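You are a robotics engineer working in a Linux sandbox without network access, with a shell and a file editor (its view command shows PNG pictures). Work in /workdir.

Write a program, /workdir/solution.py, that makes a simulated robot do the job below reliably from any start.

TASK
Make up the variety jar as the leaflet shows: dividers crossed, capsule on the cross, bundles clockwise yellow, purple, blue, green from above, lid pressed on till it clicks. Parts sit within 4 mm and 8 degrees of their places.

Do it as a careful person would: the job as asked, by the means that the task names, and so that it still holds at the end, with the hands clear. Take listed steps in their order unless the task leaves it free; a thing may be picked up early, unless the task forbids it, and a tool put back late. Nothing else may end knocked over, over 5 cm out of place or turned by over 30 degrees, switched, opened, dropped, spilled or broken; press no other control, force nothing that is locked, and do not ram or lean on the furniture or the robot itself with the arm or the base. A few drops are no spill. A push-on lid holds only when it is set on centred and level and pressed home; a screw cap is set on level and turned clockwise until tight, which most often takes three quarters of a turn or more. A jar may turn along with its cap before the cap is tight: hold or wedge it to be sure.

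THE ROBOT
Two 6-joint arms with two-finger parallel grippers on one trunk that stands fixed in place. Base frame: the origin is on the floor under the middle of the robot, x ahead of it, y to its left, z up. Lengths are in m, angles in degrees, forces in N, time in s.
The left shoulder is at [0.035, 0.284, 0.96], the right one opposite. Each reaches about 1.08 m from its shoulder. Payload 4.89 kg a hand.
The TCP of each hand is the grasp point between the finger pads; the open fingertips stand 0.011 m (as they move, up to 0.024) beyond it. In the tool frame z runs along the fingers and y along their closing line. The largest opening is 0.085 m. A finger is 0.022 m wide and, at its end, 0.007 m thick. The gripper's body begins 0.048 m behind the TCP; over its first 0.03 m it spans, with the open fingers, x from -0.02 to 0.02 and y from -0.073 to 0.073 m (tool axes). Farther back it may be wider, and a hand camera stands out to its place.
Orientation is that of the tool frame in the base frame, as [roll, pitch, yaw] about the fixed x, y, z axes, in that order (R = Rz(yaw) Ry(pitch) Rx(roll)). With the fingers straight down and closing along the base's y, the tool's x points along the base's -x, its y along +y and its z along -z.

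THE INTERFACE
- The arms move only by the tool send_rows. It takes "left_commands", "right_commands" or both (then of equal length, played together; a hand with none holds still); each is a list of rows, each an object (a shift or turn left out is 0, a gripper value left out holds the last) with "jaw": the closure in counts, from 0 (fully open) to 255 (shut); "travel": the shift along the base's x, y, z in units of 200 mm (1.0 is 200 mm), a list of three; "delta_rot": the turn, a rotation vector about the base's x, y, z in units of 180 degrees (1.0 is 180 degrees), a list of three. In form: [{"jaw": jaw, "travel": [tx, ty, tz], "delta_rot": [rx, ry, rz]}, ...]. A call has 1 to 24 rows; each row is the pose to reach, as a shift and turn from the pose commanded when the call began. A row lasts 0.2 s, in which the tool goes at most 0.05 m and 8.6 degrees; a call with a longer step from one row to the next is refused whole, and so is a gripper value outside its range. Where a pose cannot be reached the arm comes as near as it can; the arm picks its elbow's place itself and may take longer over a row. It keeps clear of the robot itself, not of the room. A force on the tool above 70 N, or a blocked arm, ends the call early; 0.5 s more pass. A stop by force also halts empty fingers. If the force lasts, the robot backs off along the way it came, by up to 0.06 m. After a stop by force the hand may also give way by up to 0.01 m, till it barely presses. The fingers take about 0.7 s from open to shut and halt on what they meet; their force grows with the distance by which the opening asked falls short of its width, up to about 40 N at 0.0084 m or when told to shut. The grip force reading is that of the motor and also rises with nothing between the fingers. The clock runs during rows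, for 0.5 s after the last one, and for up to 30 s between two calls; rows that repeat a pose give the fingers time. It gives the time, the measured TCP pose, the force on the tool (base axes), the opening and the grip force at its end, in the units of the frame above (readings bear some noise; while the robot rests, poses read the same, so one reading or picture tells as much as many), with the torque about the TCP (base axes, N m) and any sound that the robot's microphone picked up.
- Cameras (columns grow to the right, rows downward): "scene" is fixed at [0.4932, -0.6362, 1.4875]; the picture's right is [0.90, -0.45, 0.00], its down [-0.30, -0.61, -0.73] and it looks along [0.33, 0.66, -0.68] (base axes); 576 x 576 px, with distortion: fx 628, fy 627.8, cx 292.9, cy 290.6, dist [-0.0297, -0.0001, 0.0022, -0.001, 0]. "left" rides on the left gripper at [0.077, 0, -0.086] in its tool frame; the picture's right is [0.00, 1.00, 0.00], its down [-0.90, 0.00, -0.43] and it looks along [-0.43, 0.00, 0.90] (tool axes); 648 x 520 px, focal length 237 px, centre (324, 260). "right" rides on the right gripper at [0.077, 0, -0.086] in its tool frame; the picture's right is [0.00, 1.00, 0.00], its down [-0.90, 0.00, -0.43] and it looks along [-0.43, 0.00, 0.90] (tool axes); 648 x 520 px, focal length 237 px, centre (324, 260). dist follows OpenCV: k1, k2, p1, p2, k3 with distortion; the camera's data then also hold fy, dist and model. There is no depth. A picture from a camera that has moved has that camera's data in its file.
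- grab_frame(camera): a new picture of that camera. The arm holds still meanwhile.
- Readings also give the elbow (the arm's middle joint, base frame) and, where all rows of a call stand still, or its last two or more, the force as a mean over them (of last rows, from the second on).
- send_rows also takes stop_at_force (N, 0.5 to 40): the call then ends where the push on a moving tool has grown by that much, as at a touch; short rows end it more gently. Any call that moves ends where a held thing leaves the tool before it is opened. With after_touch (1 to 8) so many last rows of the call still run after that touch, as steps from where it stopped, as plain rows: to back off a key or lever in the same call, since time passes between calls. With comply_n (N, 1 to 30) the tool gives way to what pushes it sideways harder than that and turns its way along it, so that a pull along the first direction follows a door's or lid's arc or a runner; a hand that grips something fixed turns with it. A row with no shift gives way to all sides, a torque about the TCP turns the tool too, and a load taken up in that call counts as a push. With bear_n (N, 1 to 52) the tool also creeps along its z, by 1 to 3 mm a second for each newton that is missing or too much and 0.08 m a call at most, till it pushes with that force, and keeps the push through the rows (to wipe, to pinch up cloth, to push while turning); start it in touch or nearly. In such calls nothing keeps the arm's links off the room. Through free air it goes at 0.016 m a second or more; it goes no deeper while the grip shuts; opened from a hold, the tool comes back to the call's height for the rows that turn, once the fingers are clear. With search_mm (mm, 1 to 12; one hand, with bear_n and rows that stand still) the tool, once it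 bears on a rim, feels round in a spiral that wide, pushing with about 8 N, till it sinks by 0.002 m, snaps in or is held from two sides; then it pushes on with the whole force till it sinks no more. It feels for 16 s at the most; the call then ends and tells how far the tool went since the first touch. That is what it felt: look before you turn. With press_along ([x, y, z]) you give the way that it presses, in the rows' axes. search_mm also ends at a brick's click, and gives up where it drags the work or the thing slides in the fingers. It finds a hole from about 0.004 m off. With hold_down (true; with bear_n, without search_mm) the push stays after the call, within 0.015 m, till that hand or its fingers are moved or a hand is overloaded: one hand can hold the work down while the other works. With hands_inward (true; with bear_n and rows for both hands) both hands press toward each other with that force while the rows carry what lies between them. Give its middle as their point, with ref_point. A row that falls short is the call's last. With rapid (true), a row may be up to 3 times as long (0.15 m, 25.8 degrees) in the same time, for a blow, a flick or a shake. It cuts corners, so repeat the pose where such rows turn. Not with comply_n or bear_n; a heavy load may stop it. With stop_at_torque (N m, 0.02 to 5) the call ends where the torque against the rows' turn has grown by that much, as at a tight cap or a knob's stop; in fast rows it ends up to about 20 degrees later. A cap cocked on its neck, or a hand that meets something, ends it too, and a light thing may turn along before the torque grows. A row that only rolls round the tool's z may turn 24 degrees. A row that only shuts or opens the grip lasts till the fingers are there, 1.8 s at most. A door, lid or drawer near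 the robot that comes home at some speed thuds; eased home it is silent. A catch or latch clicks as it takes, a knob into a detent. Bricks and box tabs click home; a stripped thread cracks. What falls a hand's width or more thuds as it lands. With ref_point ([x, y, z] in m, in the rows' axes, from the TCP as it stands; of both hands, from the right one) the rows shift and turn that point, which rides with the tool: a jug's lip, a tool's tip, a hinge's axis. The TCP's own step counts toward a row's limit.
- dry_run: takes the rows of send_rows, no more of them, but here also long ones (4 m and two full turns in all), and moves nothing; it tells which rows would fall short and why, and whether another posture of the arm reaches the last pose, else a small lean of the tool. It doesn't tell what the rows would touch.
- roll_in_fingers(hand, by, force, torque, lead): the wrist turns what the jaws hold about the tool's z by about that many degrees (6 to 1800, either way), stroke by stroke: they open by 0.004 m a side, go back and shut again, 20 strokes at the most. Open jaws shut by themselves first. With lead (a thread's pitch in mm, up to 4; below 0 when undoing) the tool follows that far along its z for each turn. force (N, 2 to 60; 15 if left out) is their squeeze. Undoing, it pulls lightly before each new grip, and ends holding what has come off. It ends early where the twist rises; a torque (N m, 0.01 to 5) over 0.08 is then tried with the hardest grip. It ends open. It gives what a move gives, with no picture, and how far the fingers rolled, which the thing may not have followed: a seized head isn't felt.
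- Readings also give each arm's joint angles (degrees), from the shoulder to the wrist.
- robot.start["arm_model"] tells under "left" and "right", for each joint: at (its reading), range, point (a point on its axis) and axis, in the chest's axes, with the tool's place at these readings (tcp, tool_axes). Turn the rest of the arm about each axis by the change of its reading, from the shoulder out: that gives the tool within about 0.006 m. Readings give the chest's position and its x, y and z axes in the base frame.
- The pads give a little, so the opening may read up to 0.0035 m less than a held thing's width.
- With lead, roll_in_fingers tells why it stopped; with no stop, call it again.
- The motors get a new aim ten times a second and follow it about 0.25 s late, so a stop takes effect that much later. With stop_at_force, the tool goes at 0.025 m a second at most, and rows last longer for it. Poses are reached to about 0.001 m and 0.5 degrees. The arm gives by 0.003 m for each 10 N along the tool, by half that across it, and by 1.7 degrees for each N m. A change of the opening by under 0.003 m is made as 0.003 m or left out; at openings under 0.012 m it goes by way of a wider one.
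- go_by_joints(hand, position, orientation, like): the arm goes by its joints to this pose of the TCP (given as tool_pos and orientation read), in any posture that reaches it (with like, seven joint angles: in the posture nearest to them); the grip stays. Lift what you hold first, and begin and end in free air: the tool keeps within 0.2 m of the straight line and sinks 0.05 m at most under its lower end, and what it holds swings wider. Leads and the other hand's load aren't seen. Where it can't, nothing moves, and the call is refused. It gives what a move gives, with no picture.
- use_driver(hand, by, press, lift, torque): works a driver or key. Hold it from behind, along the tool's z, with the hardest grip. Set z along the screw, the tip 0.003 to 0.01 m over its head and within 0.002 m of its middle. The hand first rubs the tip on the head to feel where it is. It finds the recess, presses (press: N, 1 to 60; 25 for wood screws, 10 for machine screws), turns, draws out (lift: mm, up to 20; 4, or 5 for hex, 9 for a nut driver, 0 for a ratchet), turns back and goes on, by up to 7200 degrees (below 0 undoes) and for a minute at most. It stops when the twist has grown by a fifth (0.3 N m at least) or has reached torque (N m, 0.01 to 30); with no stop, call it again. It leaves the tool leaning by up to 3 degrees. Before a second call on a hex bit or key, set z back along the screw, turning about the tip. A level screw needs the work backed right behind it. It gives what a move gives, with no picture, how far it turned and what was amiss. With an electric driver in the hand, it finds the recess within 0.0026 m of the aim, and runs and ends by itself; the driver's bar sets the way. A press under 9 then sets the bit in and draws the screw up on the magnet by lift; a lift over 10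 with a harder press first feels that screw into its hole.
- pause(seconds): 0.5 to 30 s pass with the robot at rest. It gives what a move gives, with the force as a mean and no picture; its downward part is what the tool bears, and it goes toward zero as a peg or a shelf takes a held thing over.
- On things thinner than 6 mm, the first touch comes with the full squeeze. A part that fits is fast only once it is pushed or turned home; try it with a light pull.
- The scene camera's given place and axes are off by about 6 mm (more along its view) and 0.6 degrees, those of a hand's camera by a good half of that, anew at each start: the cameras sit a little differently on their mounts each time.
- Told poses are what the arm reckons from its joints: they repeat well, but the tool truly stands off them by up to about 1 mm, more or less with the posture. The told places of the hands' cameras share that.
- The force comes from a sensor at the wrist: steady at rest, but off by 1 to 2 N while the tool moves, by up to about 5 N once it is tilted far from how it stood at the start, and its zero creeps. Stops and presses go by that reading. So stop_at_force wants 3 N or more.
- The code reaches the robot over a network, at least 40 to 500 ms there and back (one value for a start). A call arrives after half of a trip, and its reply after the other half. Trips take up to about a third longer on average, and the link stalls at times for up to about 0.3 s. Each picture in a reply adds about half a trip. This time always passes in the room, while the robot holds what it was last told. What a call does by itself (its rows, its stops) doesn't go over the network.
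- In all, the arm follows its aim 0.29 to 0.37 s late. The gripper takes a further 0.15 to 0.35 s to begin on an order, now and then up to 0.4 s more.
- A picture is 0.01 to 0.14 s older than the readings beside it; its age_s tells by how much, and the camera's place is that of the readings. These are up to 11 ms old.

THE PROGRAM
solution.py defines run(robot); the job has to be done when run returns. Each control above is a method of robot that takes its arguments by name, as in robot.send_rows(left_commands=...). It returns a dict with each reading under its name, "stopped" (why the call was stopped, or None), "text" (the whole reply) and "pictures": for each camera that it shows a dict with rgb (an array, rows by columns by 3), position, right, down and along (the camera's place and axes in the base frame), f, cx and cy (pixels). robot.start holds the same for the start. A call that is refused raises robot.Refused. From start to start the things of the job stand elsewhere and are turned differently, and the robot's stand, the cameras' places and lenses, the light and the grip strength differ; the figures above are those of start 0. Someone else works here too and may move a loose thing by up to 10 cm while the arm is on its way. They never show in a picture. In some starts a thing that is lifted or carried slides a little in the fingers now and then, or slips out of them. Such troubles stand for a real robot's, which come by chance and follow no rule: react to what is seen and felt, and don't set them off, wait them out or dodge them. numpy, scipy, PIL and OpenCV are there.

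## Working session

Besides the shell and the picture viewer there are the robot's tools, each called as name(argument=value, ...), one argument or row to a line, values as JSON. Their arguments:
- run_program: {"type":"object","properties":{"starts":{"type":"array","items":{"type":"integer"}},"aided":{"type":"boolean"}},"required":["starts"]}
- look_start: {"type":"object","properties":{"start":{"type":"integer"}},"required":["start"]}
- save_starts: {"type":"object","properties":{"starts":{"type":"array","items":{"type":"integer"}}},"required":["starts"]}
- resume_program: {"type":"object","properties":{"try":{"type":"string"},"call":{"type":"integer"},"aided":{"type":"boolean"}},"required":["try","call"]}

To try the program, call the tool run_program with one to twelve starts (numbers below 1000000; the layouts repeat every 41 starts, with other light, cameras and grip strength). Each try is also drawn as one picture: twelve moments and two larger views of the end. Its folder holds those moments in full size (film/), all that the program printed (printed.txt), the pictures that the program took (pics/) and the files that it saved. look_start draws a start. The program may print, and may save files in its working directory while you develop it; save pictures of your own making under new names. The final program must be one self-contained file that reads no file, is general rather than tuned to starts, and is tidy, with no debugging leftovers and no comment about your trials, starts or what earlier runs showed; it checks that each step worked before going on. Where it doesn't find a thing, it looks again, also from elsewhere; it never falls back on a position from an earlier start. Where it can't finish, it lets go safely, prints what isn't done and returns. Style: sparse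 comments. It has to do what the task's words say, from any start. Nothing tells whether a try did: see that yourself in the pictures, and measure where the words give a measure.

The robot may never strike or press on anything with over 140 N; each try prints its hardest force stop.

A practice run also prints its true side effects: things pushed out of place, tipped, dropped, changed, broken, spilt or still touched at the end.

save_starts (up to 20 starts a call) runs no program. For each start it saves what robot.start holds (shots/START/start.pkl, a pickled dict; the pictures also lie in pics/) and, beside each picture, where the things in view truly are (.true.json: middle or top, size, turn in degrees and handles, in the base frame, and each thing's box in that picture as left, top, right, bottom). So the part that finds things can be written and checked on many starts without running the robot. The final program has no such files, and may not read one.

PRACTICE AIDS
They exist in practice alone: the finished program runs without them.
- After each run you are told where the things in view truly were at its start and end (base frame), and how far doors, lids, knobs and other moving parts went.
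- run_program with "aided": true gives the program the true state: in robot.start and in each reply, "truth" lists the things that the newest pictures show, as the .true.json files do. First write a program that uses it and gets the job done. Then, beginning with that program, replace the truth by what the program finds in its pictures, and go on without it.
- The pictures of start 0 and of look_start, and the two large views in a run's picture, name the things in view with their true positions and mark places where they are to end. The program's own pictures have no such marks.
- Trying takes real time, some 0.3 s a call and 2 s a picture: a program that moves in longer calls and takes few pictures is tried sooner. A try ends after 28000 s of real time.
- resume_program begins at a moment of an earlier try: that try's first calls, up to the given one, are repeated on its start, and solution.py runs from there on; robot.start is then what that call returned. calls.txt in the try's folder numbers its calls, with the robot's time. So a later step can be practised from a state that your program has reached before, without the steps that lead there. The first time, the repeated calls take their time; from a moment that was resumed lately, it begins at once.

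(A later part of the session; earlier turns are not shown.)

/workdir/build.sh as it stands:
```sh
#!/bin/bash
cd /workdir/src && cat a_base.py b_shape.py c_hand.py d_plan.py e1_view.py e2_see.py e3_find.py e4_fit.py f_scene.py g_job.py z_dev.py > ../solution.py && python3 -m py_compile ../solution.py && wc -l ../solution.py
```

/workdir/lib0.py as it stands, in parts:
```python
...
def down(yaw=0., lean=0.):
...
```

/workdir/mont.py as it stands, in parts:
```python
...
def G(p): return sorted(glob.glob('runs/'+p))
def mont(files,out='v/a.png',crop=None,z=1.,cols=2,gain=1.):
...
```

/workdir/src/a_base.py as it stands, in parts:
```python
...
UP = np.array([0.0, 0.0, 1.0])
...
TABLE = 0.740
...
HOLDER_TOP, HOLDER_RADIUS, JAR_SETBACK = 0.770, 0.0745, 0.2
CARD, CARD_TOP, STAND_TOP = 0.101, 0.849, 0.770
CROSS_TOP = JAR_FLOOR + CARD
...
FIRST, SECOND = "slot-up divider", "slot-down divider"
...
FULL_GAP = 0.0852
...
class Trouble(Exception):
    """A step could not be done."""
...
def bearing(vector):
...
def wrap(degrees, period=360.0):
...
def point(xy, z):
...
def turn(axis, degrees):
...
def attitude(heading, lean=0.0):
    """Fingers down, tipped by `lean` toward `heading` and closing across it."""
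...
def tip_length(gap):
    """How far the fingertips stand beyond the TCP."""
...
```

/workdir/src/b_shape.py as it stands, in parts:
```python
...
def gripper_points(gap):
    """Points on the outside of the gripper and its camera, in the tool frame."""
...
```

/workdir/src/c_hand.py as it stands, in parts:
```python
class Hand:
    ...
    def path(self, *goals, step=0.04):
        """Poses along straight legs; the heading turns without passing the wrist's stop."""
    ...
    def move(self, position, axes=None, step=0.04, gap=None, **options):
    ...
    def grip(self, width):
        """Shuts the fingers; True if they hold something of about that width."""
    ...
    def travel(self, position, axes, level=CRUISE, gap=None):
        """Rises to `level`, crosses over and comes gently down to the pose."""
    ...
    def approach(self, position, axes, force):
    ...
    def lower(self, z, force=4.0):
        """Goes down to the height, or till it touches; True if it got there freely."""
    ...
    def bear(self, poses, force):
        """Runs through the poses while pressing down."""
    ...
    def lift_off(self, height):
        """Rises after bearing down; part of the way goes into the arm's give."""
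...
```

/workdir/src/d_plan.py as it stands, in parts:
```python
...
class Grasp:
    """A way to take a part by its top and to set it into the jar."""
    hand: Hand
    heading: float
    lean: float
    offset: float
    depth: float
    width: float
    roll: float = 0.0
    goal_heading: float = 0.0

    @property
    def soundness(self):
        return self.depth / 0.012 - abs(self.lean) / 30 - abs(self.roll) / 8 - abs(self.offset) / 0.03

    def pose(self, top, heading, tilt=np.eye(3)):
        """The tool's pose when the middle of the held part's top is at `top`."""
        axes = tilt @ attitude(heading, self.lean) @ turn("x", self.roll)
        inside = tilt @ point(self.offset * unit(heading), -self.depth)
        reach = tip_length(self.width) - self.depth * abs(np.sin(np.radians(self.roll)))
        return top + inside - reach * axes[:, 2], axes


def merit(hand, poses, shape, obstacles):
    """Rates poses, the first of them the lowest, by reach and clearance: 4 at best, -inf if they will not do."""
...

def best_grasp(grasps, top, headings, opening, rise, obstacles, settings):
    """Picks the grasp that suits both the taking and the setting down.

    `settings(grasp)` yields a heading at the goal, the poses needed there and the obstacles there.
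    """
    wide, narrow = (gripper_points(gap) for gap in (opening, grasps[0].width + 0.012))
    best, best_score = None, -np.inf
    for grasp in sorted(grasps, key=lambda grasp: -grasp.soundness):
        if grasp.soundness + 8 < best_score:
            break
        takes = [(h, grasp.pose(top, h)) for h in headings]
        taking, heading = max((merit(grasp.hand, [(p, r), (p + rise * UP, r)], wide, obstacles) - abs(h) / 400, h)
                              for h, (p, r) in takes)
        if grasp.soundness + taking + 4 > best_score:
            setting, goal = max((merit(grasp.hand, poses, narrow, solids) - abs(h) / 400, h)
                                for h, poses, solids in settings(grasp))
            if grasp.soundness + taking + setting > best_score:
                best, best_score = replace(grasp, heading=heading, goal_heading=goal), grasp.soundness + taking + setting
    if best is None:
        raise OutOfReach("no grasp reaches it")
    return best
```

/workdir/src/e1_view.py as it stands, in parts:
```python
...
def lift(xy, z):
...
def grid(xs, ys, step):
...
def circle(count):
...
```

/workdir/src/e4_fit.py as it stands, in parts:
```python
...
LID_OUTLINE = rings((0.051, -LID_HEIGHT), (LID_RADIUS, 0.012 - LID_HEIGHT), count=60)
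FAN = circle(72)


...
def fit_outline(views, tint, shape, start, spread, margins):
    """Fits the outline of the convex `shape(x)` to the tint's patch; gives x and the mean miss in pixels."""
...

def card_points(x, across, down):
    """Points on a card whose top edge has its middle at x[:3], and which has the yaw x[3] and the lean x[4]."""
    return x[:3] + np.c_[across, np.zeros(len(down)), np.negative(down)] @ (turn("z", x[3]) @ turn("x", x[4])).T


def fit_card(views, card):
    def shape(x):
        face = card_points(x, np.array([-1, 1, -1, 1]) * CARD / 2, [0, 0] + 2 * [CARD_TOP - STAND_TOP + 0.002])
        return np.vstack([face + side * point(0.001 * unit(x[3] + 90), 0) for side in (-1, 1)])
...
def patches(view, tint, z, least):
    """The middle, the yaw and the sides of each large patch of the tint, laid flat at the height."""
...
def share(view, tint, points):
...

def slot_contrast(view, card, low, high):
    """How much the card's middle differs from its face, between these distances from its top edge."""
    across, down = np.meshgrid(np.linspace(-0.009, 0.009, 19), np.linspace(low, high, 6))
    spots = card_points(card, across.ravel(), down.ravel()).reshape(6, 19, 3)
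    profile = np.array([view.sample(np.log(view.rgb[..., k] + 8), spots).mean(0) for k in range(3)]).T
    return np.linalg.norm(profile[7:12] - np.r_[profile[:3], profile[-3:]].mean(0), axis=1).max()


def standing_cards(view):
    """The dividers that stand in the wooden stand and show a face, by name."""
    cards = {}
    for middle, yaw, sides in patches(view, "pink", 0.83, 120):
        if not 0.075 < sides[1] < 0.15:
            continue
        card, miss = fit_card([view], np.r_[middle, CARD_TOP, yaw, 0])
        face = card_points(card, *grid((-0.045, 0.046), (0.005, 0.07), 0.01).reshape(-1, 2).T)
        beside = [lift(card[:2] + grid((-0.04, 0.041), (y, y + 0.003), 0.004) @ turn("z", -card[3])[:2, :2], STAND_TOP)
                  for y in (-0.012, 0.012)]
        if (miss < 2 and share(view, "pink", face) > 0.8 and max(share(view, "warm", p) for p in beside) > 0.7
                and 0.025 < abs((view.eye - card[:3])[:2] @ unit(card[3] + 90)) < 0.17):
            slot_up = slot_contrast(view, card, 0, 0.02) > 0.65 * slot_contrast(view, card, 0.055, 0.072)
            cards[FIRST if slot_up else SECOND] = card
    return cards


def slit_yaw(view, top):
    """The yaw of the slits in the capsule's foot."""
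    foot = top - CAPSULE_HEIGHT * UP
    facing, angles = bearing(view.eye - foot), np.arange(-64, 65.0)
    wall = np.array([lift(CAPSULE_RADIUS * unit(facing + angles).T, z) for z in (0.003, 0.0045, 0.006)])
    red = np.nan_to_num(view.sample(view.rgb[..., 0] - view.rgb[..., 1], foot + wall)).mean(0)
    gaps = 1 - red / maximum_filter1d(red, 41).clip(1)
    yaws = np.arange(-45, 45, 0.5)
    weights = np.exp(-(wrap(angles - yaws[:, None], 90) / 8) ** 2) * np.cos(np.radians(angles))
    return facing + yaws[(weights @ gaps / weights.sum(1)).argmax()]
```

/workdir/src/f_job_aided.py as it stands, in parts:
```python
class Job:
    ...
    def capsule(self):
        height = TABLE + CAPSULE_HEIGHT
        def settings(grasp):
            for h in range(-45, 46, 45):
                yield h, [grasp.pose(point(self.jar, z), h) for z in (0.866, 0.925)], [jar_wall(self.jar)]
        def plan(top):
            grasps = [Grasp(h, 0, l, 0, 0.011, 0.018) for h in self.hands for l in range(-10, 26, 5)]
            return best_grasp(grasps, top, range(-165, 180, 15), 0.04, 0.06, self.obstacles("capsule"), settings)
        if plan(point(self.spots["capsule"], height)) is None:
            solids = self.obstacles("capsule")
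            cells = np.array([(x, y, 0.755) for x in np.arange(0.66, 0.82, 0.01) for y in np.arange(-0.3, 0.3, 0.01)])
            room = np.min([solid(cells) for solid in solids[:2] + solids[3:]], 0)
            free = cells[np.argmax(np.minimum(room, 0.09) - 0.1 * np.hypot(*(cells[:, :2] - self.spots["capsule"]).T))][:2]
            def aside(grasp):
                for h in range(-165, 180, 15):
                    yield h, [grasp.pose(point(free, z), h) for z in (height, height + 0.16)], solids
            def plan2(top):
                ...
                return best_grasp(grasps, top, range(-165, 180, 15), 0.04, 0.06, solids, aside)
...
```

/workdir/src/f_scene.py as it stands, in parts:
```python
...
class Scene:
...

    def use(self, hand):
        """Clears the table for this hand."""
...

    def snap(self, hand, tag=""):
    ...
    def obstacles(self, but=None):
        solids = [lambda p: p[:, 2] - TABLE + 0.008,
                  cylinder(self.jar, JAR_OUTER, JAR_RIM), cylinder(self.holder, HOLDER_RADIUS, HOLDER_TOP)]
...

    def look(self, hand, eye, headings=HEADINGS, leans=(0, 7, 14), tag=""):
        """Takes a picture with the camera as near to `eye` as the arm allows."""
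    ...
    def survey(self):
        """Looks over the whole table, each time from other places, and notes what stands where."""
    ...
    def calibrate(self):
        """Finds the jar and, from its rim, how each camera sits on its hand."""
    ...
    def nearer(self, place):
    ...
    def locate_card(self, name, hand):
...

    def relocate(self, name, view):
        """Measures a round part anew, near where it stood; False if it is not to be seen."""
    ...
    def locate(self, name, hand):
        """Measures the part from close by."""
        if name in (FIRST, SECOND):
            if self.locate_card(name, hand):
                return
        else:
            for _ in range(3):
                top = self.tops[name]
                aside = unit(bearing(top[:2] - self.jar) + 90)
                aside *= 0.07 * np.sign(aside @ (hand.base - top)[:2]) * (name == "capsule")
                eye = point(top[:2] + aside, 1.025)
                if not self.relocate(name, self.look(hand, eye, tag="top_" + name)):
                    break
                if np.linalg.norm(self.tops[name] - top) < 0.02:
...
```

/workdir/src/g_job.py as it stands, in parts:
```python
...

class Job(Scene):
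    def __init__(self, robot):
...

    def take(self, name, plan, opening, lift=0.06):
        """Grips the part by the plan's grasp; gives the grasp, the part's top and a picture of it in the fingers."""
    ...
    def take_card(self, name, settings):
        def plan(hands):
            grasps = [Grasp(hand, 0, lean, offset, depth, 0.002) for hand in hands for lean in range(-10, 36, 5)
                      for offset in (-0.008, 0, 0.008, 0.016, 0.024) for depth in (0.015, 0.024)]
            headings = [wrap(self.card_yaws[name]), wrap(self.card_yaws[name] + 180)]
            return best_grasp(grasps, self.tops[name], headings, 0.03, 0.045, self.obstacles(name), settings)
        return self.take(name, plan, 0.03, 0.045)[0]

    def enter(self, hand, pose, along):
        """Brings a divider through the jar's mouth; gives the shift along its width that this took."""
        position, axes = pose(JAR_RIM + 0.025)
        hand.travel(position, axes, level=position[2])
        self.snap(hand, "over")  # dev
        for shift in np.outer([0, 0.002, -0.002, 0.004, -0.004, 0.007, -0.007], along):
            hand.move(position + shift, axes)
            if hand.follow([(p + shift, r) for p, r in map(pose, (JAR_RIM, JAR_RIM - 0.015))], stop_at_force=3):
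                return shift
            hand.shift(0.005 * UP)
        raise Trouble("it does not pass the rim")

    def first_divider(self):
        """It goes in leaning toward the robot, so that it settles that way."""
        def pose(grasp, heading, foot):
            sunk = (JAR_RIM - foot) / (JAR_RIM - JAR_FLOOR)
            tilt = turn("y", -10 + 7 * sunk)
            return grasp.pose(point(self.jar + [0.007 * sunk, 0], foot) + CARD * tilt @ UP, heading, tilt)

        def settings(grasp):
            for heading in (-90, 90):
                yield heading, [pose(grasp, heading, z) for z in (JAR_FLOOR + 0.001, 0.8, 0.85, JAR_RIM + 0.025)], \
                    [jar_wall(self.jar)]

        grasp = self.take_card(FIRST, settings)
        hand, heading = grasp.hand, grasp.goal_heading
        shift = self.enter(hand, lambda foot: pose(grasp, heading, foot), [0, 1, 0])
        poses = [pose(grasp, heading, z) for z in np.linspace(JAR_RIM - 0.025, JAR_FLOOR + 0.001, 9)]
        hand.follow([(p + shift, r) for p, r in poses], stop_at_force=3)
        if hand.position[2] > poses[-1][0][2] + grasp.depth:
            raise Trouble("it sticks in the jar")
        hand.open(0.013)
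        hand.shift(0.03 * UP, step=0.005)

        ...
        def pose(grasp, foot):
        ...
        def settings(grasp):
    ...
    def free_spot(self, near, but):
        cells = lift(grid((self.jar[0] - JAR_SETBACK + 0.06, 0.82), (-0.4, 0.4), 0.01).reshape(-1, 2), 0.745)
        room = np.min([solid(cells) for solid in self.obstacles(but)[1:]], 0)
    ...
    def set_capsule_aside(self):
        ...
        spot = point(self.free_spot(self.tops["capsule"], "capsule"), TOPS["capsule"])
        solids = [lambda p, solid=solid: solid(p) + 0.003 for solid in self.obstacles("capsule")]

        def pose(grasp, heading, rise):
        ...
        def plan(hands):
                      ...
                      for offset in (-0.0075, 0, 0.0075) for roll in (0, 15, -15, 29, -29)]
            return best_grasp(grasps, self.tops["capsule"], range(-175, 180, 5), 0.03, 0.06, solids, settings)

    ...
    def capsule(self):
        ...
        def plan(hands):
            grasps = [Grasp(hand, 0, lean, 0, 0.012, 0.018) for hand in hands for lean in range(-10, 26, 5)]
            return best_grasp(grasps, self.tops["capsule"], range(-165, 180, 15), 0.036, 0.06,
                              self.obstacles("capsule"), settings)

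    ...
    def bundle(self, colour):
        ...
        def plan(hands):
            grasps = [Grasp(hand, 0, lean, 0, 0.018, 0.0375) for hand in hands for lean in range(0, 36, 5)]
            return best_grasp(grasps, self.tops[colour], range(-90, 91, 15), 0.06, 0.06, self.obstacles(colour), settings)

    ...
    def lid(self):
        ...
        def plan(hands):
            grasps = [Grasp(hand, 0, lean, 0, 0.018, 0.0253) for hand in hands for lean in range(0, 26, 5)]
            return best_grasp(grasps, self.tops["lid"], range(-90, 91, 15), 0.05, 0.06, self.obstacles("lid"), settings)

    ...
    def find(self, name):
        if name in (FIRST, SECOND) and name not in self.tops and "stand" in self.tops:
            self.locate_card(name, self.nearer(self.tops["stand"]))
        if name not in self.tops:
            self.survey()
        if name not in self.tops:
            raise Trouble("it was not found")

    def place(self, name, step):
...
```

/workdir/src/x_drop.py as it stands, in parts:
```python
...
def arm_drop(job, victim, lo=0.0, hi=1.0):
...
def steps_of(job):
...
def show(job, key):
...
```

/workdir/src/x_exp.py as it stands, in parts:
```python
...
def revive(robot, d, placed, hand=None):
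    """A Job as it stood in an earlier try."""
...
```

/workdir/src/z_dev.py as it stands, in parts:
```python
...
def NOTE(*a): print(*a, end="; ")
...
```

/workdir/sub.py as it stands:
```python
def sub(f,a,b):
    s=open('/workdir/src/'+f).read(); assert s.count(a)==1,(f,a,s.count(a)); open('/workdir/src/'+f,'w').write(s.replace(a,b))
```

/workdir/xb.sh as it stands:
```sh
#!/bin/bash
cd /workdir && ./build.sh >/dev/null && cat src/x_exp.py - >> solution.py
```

```bash
cd /workdir && cp -r src src_before_fall && python3 - <<'EOF'
from sub import sub
sub('d_plan.py', '''def best_grasp(grasps, top, headings, opening, rise, obstacles, settings):
    """Picks the grasp that suits both the taking and the setting down.

    `settings(grasp)` yields a heading at the goal, the poses needed there and the obstacles there.
    """
    wide, narrow = (gripper_points(gap) for gap in (opening, grasps[0].width + 0.012))
    best, best_score = None, -np.inf
    for grasp in sorted(grasps, key=lambda grasp: -grasp.soundness):
        if grasp.soundness + 8 < best_score:
            break
        takes = [(h, grasp.pose(top, h)) for h in headings]
        taking, heading = max((merit(grasp.hand, [(p, r), (p + rise * UP, r)], wide, obstacles) - abs(h) / 400, h)
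                              for h, (p, r) in takes)
        if grasp.soundness + taking + 4 > best_score:
            setting, goal = max((merit(grasp.hand, poses, narrow, solids) - abs(h) / 400, h)
                                for h, poses, solids in settings(grasp))
            if grasp.soundness + taking + setting > best_score:
''', '''def best_grasp(grasps, opening, takings, settings):
    """Picks the grasp that suits both the taking and the setting down.

    `takings(grasp)` and `settings(grasp)` yield headings, each with the poses needed and the obstacles about.
    """
    def rate(grasp, options, shape):
        return max((merit(grasp.hand, poses, shape, solids) - abs(h) / 400, h) for h, poses, solids in options(grasp))

    wide, narrow = (gripper_points(gap) for gap in (opening, grasps[0].width + 0.012))
    best, best_score = None, -np.inf
    for grasp in sorted(grasps, key=lambda grasp: -grasp.soundness):
        if grasp.soundness + 8 < best_score:
            break
        taking, heading = rate(grasp, takings, wide)
        if grasp.soundness + taking + 4 > best_score:
            setting, goal = rate(grasp, settings, narrow)
            if grasp.soundness + taking + setting > best_score:
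''')
sub('g_job.py', '''    def take(self, name, plan, opening, lift=0.06):''', '''    def from_above(self, name, headings, lift=0.06, slack=0.0):
        solids = [lambda p, solid=solid: solid(p) + slack for solid in self.obstacles(name)]
        return lambda grasp: ((h, [grasp.pose(self.tops[name] + z * UP, h) for z in (0, lift)], solids) for h in headings)

    def take(self, name, plan, opening, lift=0.06):''')
sub('g_job.py', '''        def plan(hands):
            grasps = [Grasp(hand, 0, lean, offset, depth, 0.002) for hand in hands for lean in range(-10, 36, 5)
                      for offset in (-0.008, 0, 0.008, 0.016, 0.024) for depth in (0.015, 0.024)]
            headings = [wrap(self.card_yaws[name]), wrap(self.card_yaws[name] + 180)]
            return best_grasp(grasps, self.tops[name], headings, 0.03, 0.045, self.obstacles(name), settings)
        return self.take(name, plan, 0.03, 0.045)[0]
''', '''        def plan(hands):
            headings = [wrap(self.card_yaws[name]), wrap(self.card_yaws[name] + 180)]
            return best_grasp(card_grasps(hands), 0.03, self.from_above(name, headings, 0.045), settings)
        return self.take(name, plan, 0.03, 0.045)[0] if name in self.tops else self.take_fallen(name, settings)

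    def take_fallen(self, name, settings):
        """Slides a fallen divider till its top edge stands out over the table's edge or the rim, and scoops it up."""
        middle = None
        for _ in range(12):
            middle, axes = self.sight_fallen(middle)
            outward = axes[:, 2] * (1 if name == FIRST else -1)
            NOTE("fallen", middle, "%.0f %.2f" % (bearing(outward), axes[2, 1]))  # dev
            if abs(axes[2, 0]) < 0.1 and outward[2] > -0.1:
                with suppress(OutOfReach):
                    return self.scoop(middle - CARD / 2 * outward, outward, settings)
            self.slide(middle, axes, bearing(outward))
        raise Trouble("it cannot be picked up")

    def scoop(self, foot, outward, settings):
        """The lower finger tips the divider up about its far edge; then the fingers shut."""
        slope = max(40, np.degrees(np.arcsin(outward[2])))
        tilt, solids = turn("z", bearing(outward)) @ turn("y", 90 - slope), self.obstacles()

        def poses(grasp, heading):
            end, axes = grasp.pose(foot + CARD * tilt @ UP, heading, tilt)
            start = end + CARD * (outward - tilt @ UP) - 0.012 * tilt[:, 0]
            return [(p, axes) for p in (start, start - 0.04 * axes[:, 2], end, point(end, 1.0))]

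        grasp = best_grasp(card_grasps(self.hands), 0.04, lambda g: ((h, poses(g, h), solids) for h in (-90, 90)), settings)
        NOTE("scoop", grasp.hand.side, grasp.heading, grasp.lean, grasp.offset, grasp.depth)  # dev
        hand, (start, behind, self.origin, _) = grasp.hand, poses(grasp, grasp.heading)
        self.use(hand)
        hand.travel(*behind, gap=0.04)
        hand.approach(*start, 5)
        self.snap(hand, "scoop")  # dev
        hand.move(*self.origin, step=0.008)
        self.snap(hand, "scoop")  # dev
        if not hand.grip(grasp.width):
            raise Trouble("the fingers missed it")
        self.snap(hand, "scoop")  # dev
        return grasp

    def slide(self, middle, axes, yaw):
        """One stroke with the fingertips on a fallen divider: toward the robot, and turning its top edge that way."""
        solids, flat = self.obstacles()[1:], axes[2, 1] > 0.99
        if middle[2] > CROSS_TOP:
            goal = self.jar - [0.027, 0]
        else:
            ends = [np.array([self.edge + 0.02, y]) for y in middle[1] + np.arange(-0.1, 0.11, 0.02)]
            goal = max(ends, key=lambda end: np.min([solid(lift(np.linspace(middle[:2], end, 12), TABLE)) for solid in solids], 0)
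                       .clip(0, 0.08).mean() - 0.02 * abs(end[1] - middle[1]))
        shift = (goal - middle[:2]) * min(1, (0.15 if flat else 0.06) / np.linalg.norm(goal - middle[:2]))
        gap, swing = (FULL_GAP, np.clip(wrap(180 - yaw), -75, 75)) if flat else (0.0, 0)
        shape, strokes = gripper_points(gap), []
        for hand, heading, lean in itertools.product(self.hands, yaw + np.arange(45, 360, 90), (0, 10, 20)):
            poses = []
            for t in np.linspace(0, 1, 15):
                tool = turn("y", -lean) @ attitude(wrap(heading) + swing * t)
                poses.append((middle + point(shift * t, 0.001) - tip_length(gap) * tool[:, 2], tool))
            room = min(merit(hand, [pose], shape, solids) for pose in poses[::7])
            strokes.append((room - lean / 2 - abs(wrap(heading) + swing / 2) / 200, hand, poses))
        score, hand, poses = max(strokes, key=lambda stroke: stroke[0])
        if score == -np.inf:
            raise Trouble("it lies out of reach")
        NOTE("slide", hand.side, "%.1f" % score, shift, "%.0f" % swing)  # dev
        self.use(hand)
        hand.travel(poses[0][0] + 0.02 * UP, poses[0][1], gap=gap)
        if not hand.lower(poses[0][0][2] - 0.01, 3):
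            hand.bear(3 * [(hand.aim, hand.aim_axes)] + [(point(p, hand.aim[2]), r) for p, r in poses], 8)
        hand.lift_off(0.02)
''')
sub('g_job.py', '''class Job(Scene):''', '''def card_grasps(hands):
    return [Grasp(hand, 0, lean, offset, depth, 0.002) for hand in hands for lean in range(-10, 36, 5)
            for offset in (-0.008, 0, 0.008, 0.016, 0.024) for depth in (0.015, 0.024)]


class Job(Scene):''')
sub('g_job.py', '''        solids = [lambda p, solid=solid: solid(p) + 0.003 for solid in self.obstacles("capsule")]
''', '''        solids = self.obstacles("capsule")
''')
sub('g_job.py', 'best_grasp(grasps, self.tops["capsule"], range(-175, 180, 5), 0.03, 0.06, solids, settings)', 'best_grasp(grasps, 0.03, self.from_above("capsule", range(-175, 180, 5), slack=0.003), settings)')
sub('g_job.py', '''best_grasp(grasps, self.tops["capsule"], range(-165, 180, 15), 0.036, 0.06,
                              self.obstacles("capsule"), settings)''', 'best_grasp(grasps, 0.036, self.from_above("capsule", range(-165, 180, 15)), settings)')
sub('g_job.py', 'best_grasp(grasps, self.tops[colour], range(-90, 91, 15), 0.06, 0.06, self.obstacles(colour), settings)', 'best_grasp(grasps, 0.06, self.from_above(colour, range(-90, 91, 15)), settings)')
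sub('g_job.py', 'best_grasp(grasps, self.tops["lid"], range(-90, 91, 15), 0.05, 0.06, self.obstacles("lid"), settings)', 'best_grasp(grasps, 0.05, self.from_above("lid", range(-90, 91, 15)), settings)')
sub('g_job.py', 'grid((self.jar[0] - JAR_SETBACK + 0.06, 0.82)', 'grid((self.edge + 0.06, 0.82)')
sub('g_job.py', '''        if name in (FIRST, SECOND) and name not in self.tops and "stand" in self.tops:
            self.locate_card(name, self.nearer(self.tops["stand"]))
        if name not in self.tops:
            self.survey()
        if name not in self.tops:
            raise Trouble("it was not found")
''', '''        if name in (FIRST, SECOND):
            for again in (False, True):
                if name not in self.tops and again:
                    self.survey()
                if name not in self.tops and "stand" in self.tops:
                    self.locate_card(name, self.nearer(self.tops["stand"]))
        elif name not in self.tops:
            self.survey()
            if name not in self.tops:
                raise Trouble("it was not found")
''')
sub('f_scene.py', '''    def use(self, hand):''', '''    @property
    def edge(self):
        return self.jar[0] - JAR_SETBACK

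    def use(self, hand):''')
sub('f_scene.py', '[lambda p: p[:, 2] - TABLE + 0.008,', '[lambda p: np.maximum(p[:, 2] - TABLE + 0.008, self.edge - p[:, 0]),')
sub('f_scene.py', '''    def relocate(self, name, view):''', '''    def sight_fallen(self, near):
        """The middle and the axes of a divider that has fallen on its way to the jar."""
        stand = self.tops.get("stand", self.jar)[:2]
        spots = [self.jar + part * (stand - self.jar) - [back, 0] for back in (0.06, 0.15, -0.02) for part in (0.5, 0, 1)]
        for spot in ([] if near is None else [near[:2] - [0.04, 0]]) + spots:
            view = self.look(self.nearer(spot), point(spot, 1.08), tag="fallen")
            card = fallen_card(view)
            if card and np.hypot(*(card[0][:2] - spot)) < 0.12:
                return card
        raise Trouble("it was not found")

    def relocate(self, name, view):''')
sub('e4_fit.py', '''def card_points(x, across, down):
    """Points on a card whose top edge has its middle at x[:3], and which has the yaw x[3] and the lean x[4]."""
    return x[:3] + np.c_[across, np.zeros(len(down)), np.negative(down)] @ (turn("z", x[3]) @ turn("x", x[4])).T
''', '''def card_axes(x):
    """Across, through and up a standing card with the yaw x[3] and the lean x[4]."""
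    return turn("z", x[3]) @ turn("x", x[4])


def card_points(top, axes, across, down):
    return top + np.outer(across, axes[:, 0]) - np.outer(down, axes[:, 2])
''')
sub('e4_fit.py', 'face = card_points(x, np.array', 'face = card_points(x[:3], card_axes(x), np.array')
sub('e4_fit.py', 'def slot_contrast(view, card, low, high):', 'def slot_contrast(view, top, axes, low, high):')
sub('e4_fit.py', 'spots = card_points(card, across.ravel()', 'spots = card_points(top, axes, across.ravel()')
sub('e4_fit.py', '''        face = card_points(card, *grid''', '''        pose = card[:3], card_axes(card)
        face = card_points(*pose, *grid''')
sub('e4_fit.py', 'slot_contrast(view, card, 0, 0.02) > 0.65 * slot_contrast(view, card, 0.055, 0.072)', 'slot_contrast(view, *pose, 0, 0.02) > 0.65 * slot_contrast(view, *pose, 0.055, 0.072)')
sub('e4_fit.py', '''def slit_yaw(view, top):''', '''def fallen_card(view):
    """The middle and the axes, slot up, of a divider that lies on its face; None if none shows."""
    def axes(x, spin=0):
        return turn("x", x[3]) @ turn("y", x[4]) @ turn("z", x[5] + spin) @ turn("x", 90)

    def corners(x, part=1.0):
        return x[:3] + part * np.array([(a, 0, b) for a in CARD_CORNERS for b in CARD_CORNERS if abs(a) != abs(b)]) @ axes(x).T

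    for middle, yaw, sides in patches(view, "pink", TABLE, 1000):
        start = view.eye + (point(middle, TABLE) - view.eye) * min(1, CARD / sides[1])
        x, miss = fit_outline([view], "pink", corners, np.r_[start, 0, 0, yaw], np.repeat([0.02, 20], 3), (20, 12, 6, 3))
        if miss < 0.7 and axes(x)[2, 1] > 0.45 and share(view, "pink", corners(x, 0.85)) > 0.9:
            return x[:3], max((axes(x, spin) for spin in range(0, 360, 90)),
                              key=lambda a: slot_contrast(view, x[:3] + CARD / 2 * a[:, 2], a, 0.005, 0.045))
    return None


def slit_yaw(view, top):''')
sub('e4_fit.py', '''FAN = circle(72)
''', '''CARD_CORNERS = (-CARD / 2, -0.047, 0.047, CARD / 2)
FAN = circle(72)
''')
EOF
cat > src/x_fall.py <<'EOF'
def fall_run(robot, d, name=FIRST):
    job = revive(robot, d, [] if name == FIRST else [FIRST])
    job.survey()
    job.place(name, steps_of(job)[name])
    print("PLACED")
    show(job, "slotted")
EOF
./xb.sh < <(cat src/x_drop.py src/x_fall.py; cat <<'EOF'
def run(robot):
    fall_run(robot, "073_start132")
EOF
)
```

```text
(no output)
```

resume_program(
  try="073_start132",
  call=61,
  aided=true,
)

```text
start 132: the program ran to its end; ended at 327 s after 73 calls; force stops 0; side effects: none; picture: runs/077_start132/film.png
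truly, at the start (base frame, m): slotted divider middle [0.905, 0.154, 0.798], turned -79.0 degrees; slotted divider middle [0.964, 0.165, 0.798], turned -79.0 degrees; drying capsule middle [0.819, 0.252, 0.752], turned 138.0 degrees; small bundle middle [0.95, -0.41, 0.799], turned -97.0 degrees; small bundle middle [0.849, -0.334, 0.799], turned -85.0 degrees; small bundle middle [0.861, -0.423, 0.799], turned -73.0 degrees; small bundle middle [0.938, -0.321, 0.799], turned -61.0 degrees; knobbed copper lid middle [0.967, 0.442, 0.757], turned -169.0 degrees; variety jar middle [0.875, -0.02, 0.817], turned -90.0 degrees; divider stand middle [0.934, 0.159, 0.755], turned -79.0 degrees
truly, at the end (base frame, m): slotted divider middle [0.871, -0.02, 0.799], turned 90.0 degrees; slotted divider middle [0.959, 0.164, 0.798], turned -79.0 degrees; drying capsule middle [0.819, 0.252, 0.752], turned 138.0 degrees; small bundle middle [0.95, -0.41, 0.799], turned -97.0 degrees; small bundle middle [0.849, -0.334, 0.799], turned -85.0 degrees; small bundle middle [0.861, -0.423, 0.799], turned -73.0 degrees; small bundle middle [0.938, -0.321, 0.799], turned -61.0 degrees; knobbed copper lid middle [0.967, 0.442, 0.757], turned -169.0 degrees; variety jar middle [0.875, -0.02, 0.817], turned -90.0 degrees; leaflet middle [1.13, 0.009, 0.873], turned -90.0 degrees; divider stand middle [0.932, 0.159, 0.755], turned -79.0 degrees; bundle tray middle [0.899, -0.372, 0.748], turned -82.0 degrees
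fallen [0.823 0.133 0.742] -170 1.00; slide left 3.8 [-0.128  0.   ] -10; fallen [0.719 0.134 0.741] -170 1.00; slide left 3.8 [-0.024  0.   ] -10; fallen [0.698 0.136 0.741] -179 1.00; scoop right 90 0 0 0.015; PLACED
[([871, -20, 799], 13, 90.0), ([959, 164, 798], 180, -79.0)]
```

```bash
cd /workdir && python3 - <<'EOF'
import sys; sys.path.insert(0,'/workdir')
from dev import *
fs=G('077_start132/*fallen*')[-1:]+G('077_start132/*scoop*')+G('077_start132/*over*')+G('077_start132/*inside*')[-1:]
mont(fs,cols=3,z=0.75)
EOF
cat > src/x_fall2.py <<'EOF'
def drop_run(robot, victim, upto):
    job = Job(robot)
    job.calibrate()
    arm_drop(job, victim)
    try:
        for name, step in list(steps_of(job).items())[:upto]:
            job.place(name, step)
            print("PLACED", name)
    except Trouble as t:
        print("FAILED", t)
EOF
./xb.sh < <(cat src/x_drop.py src/x_fall2.py; cat <<'EOF'
def run(robot):
    drop_run(robot, FIRST, 1)
EOF
)
```

```text
(no output)
```

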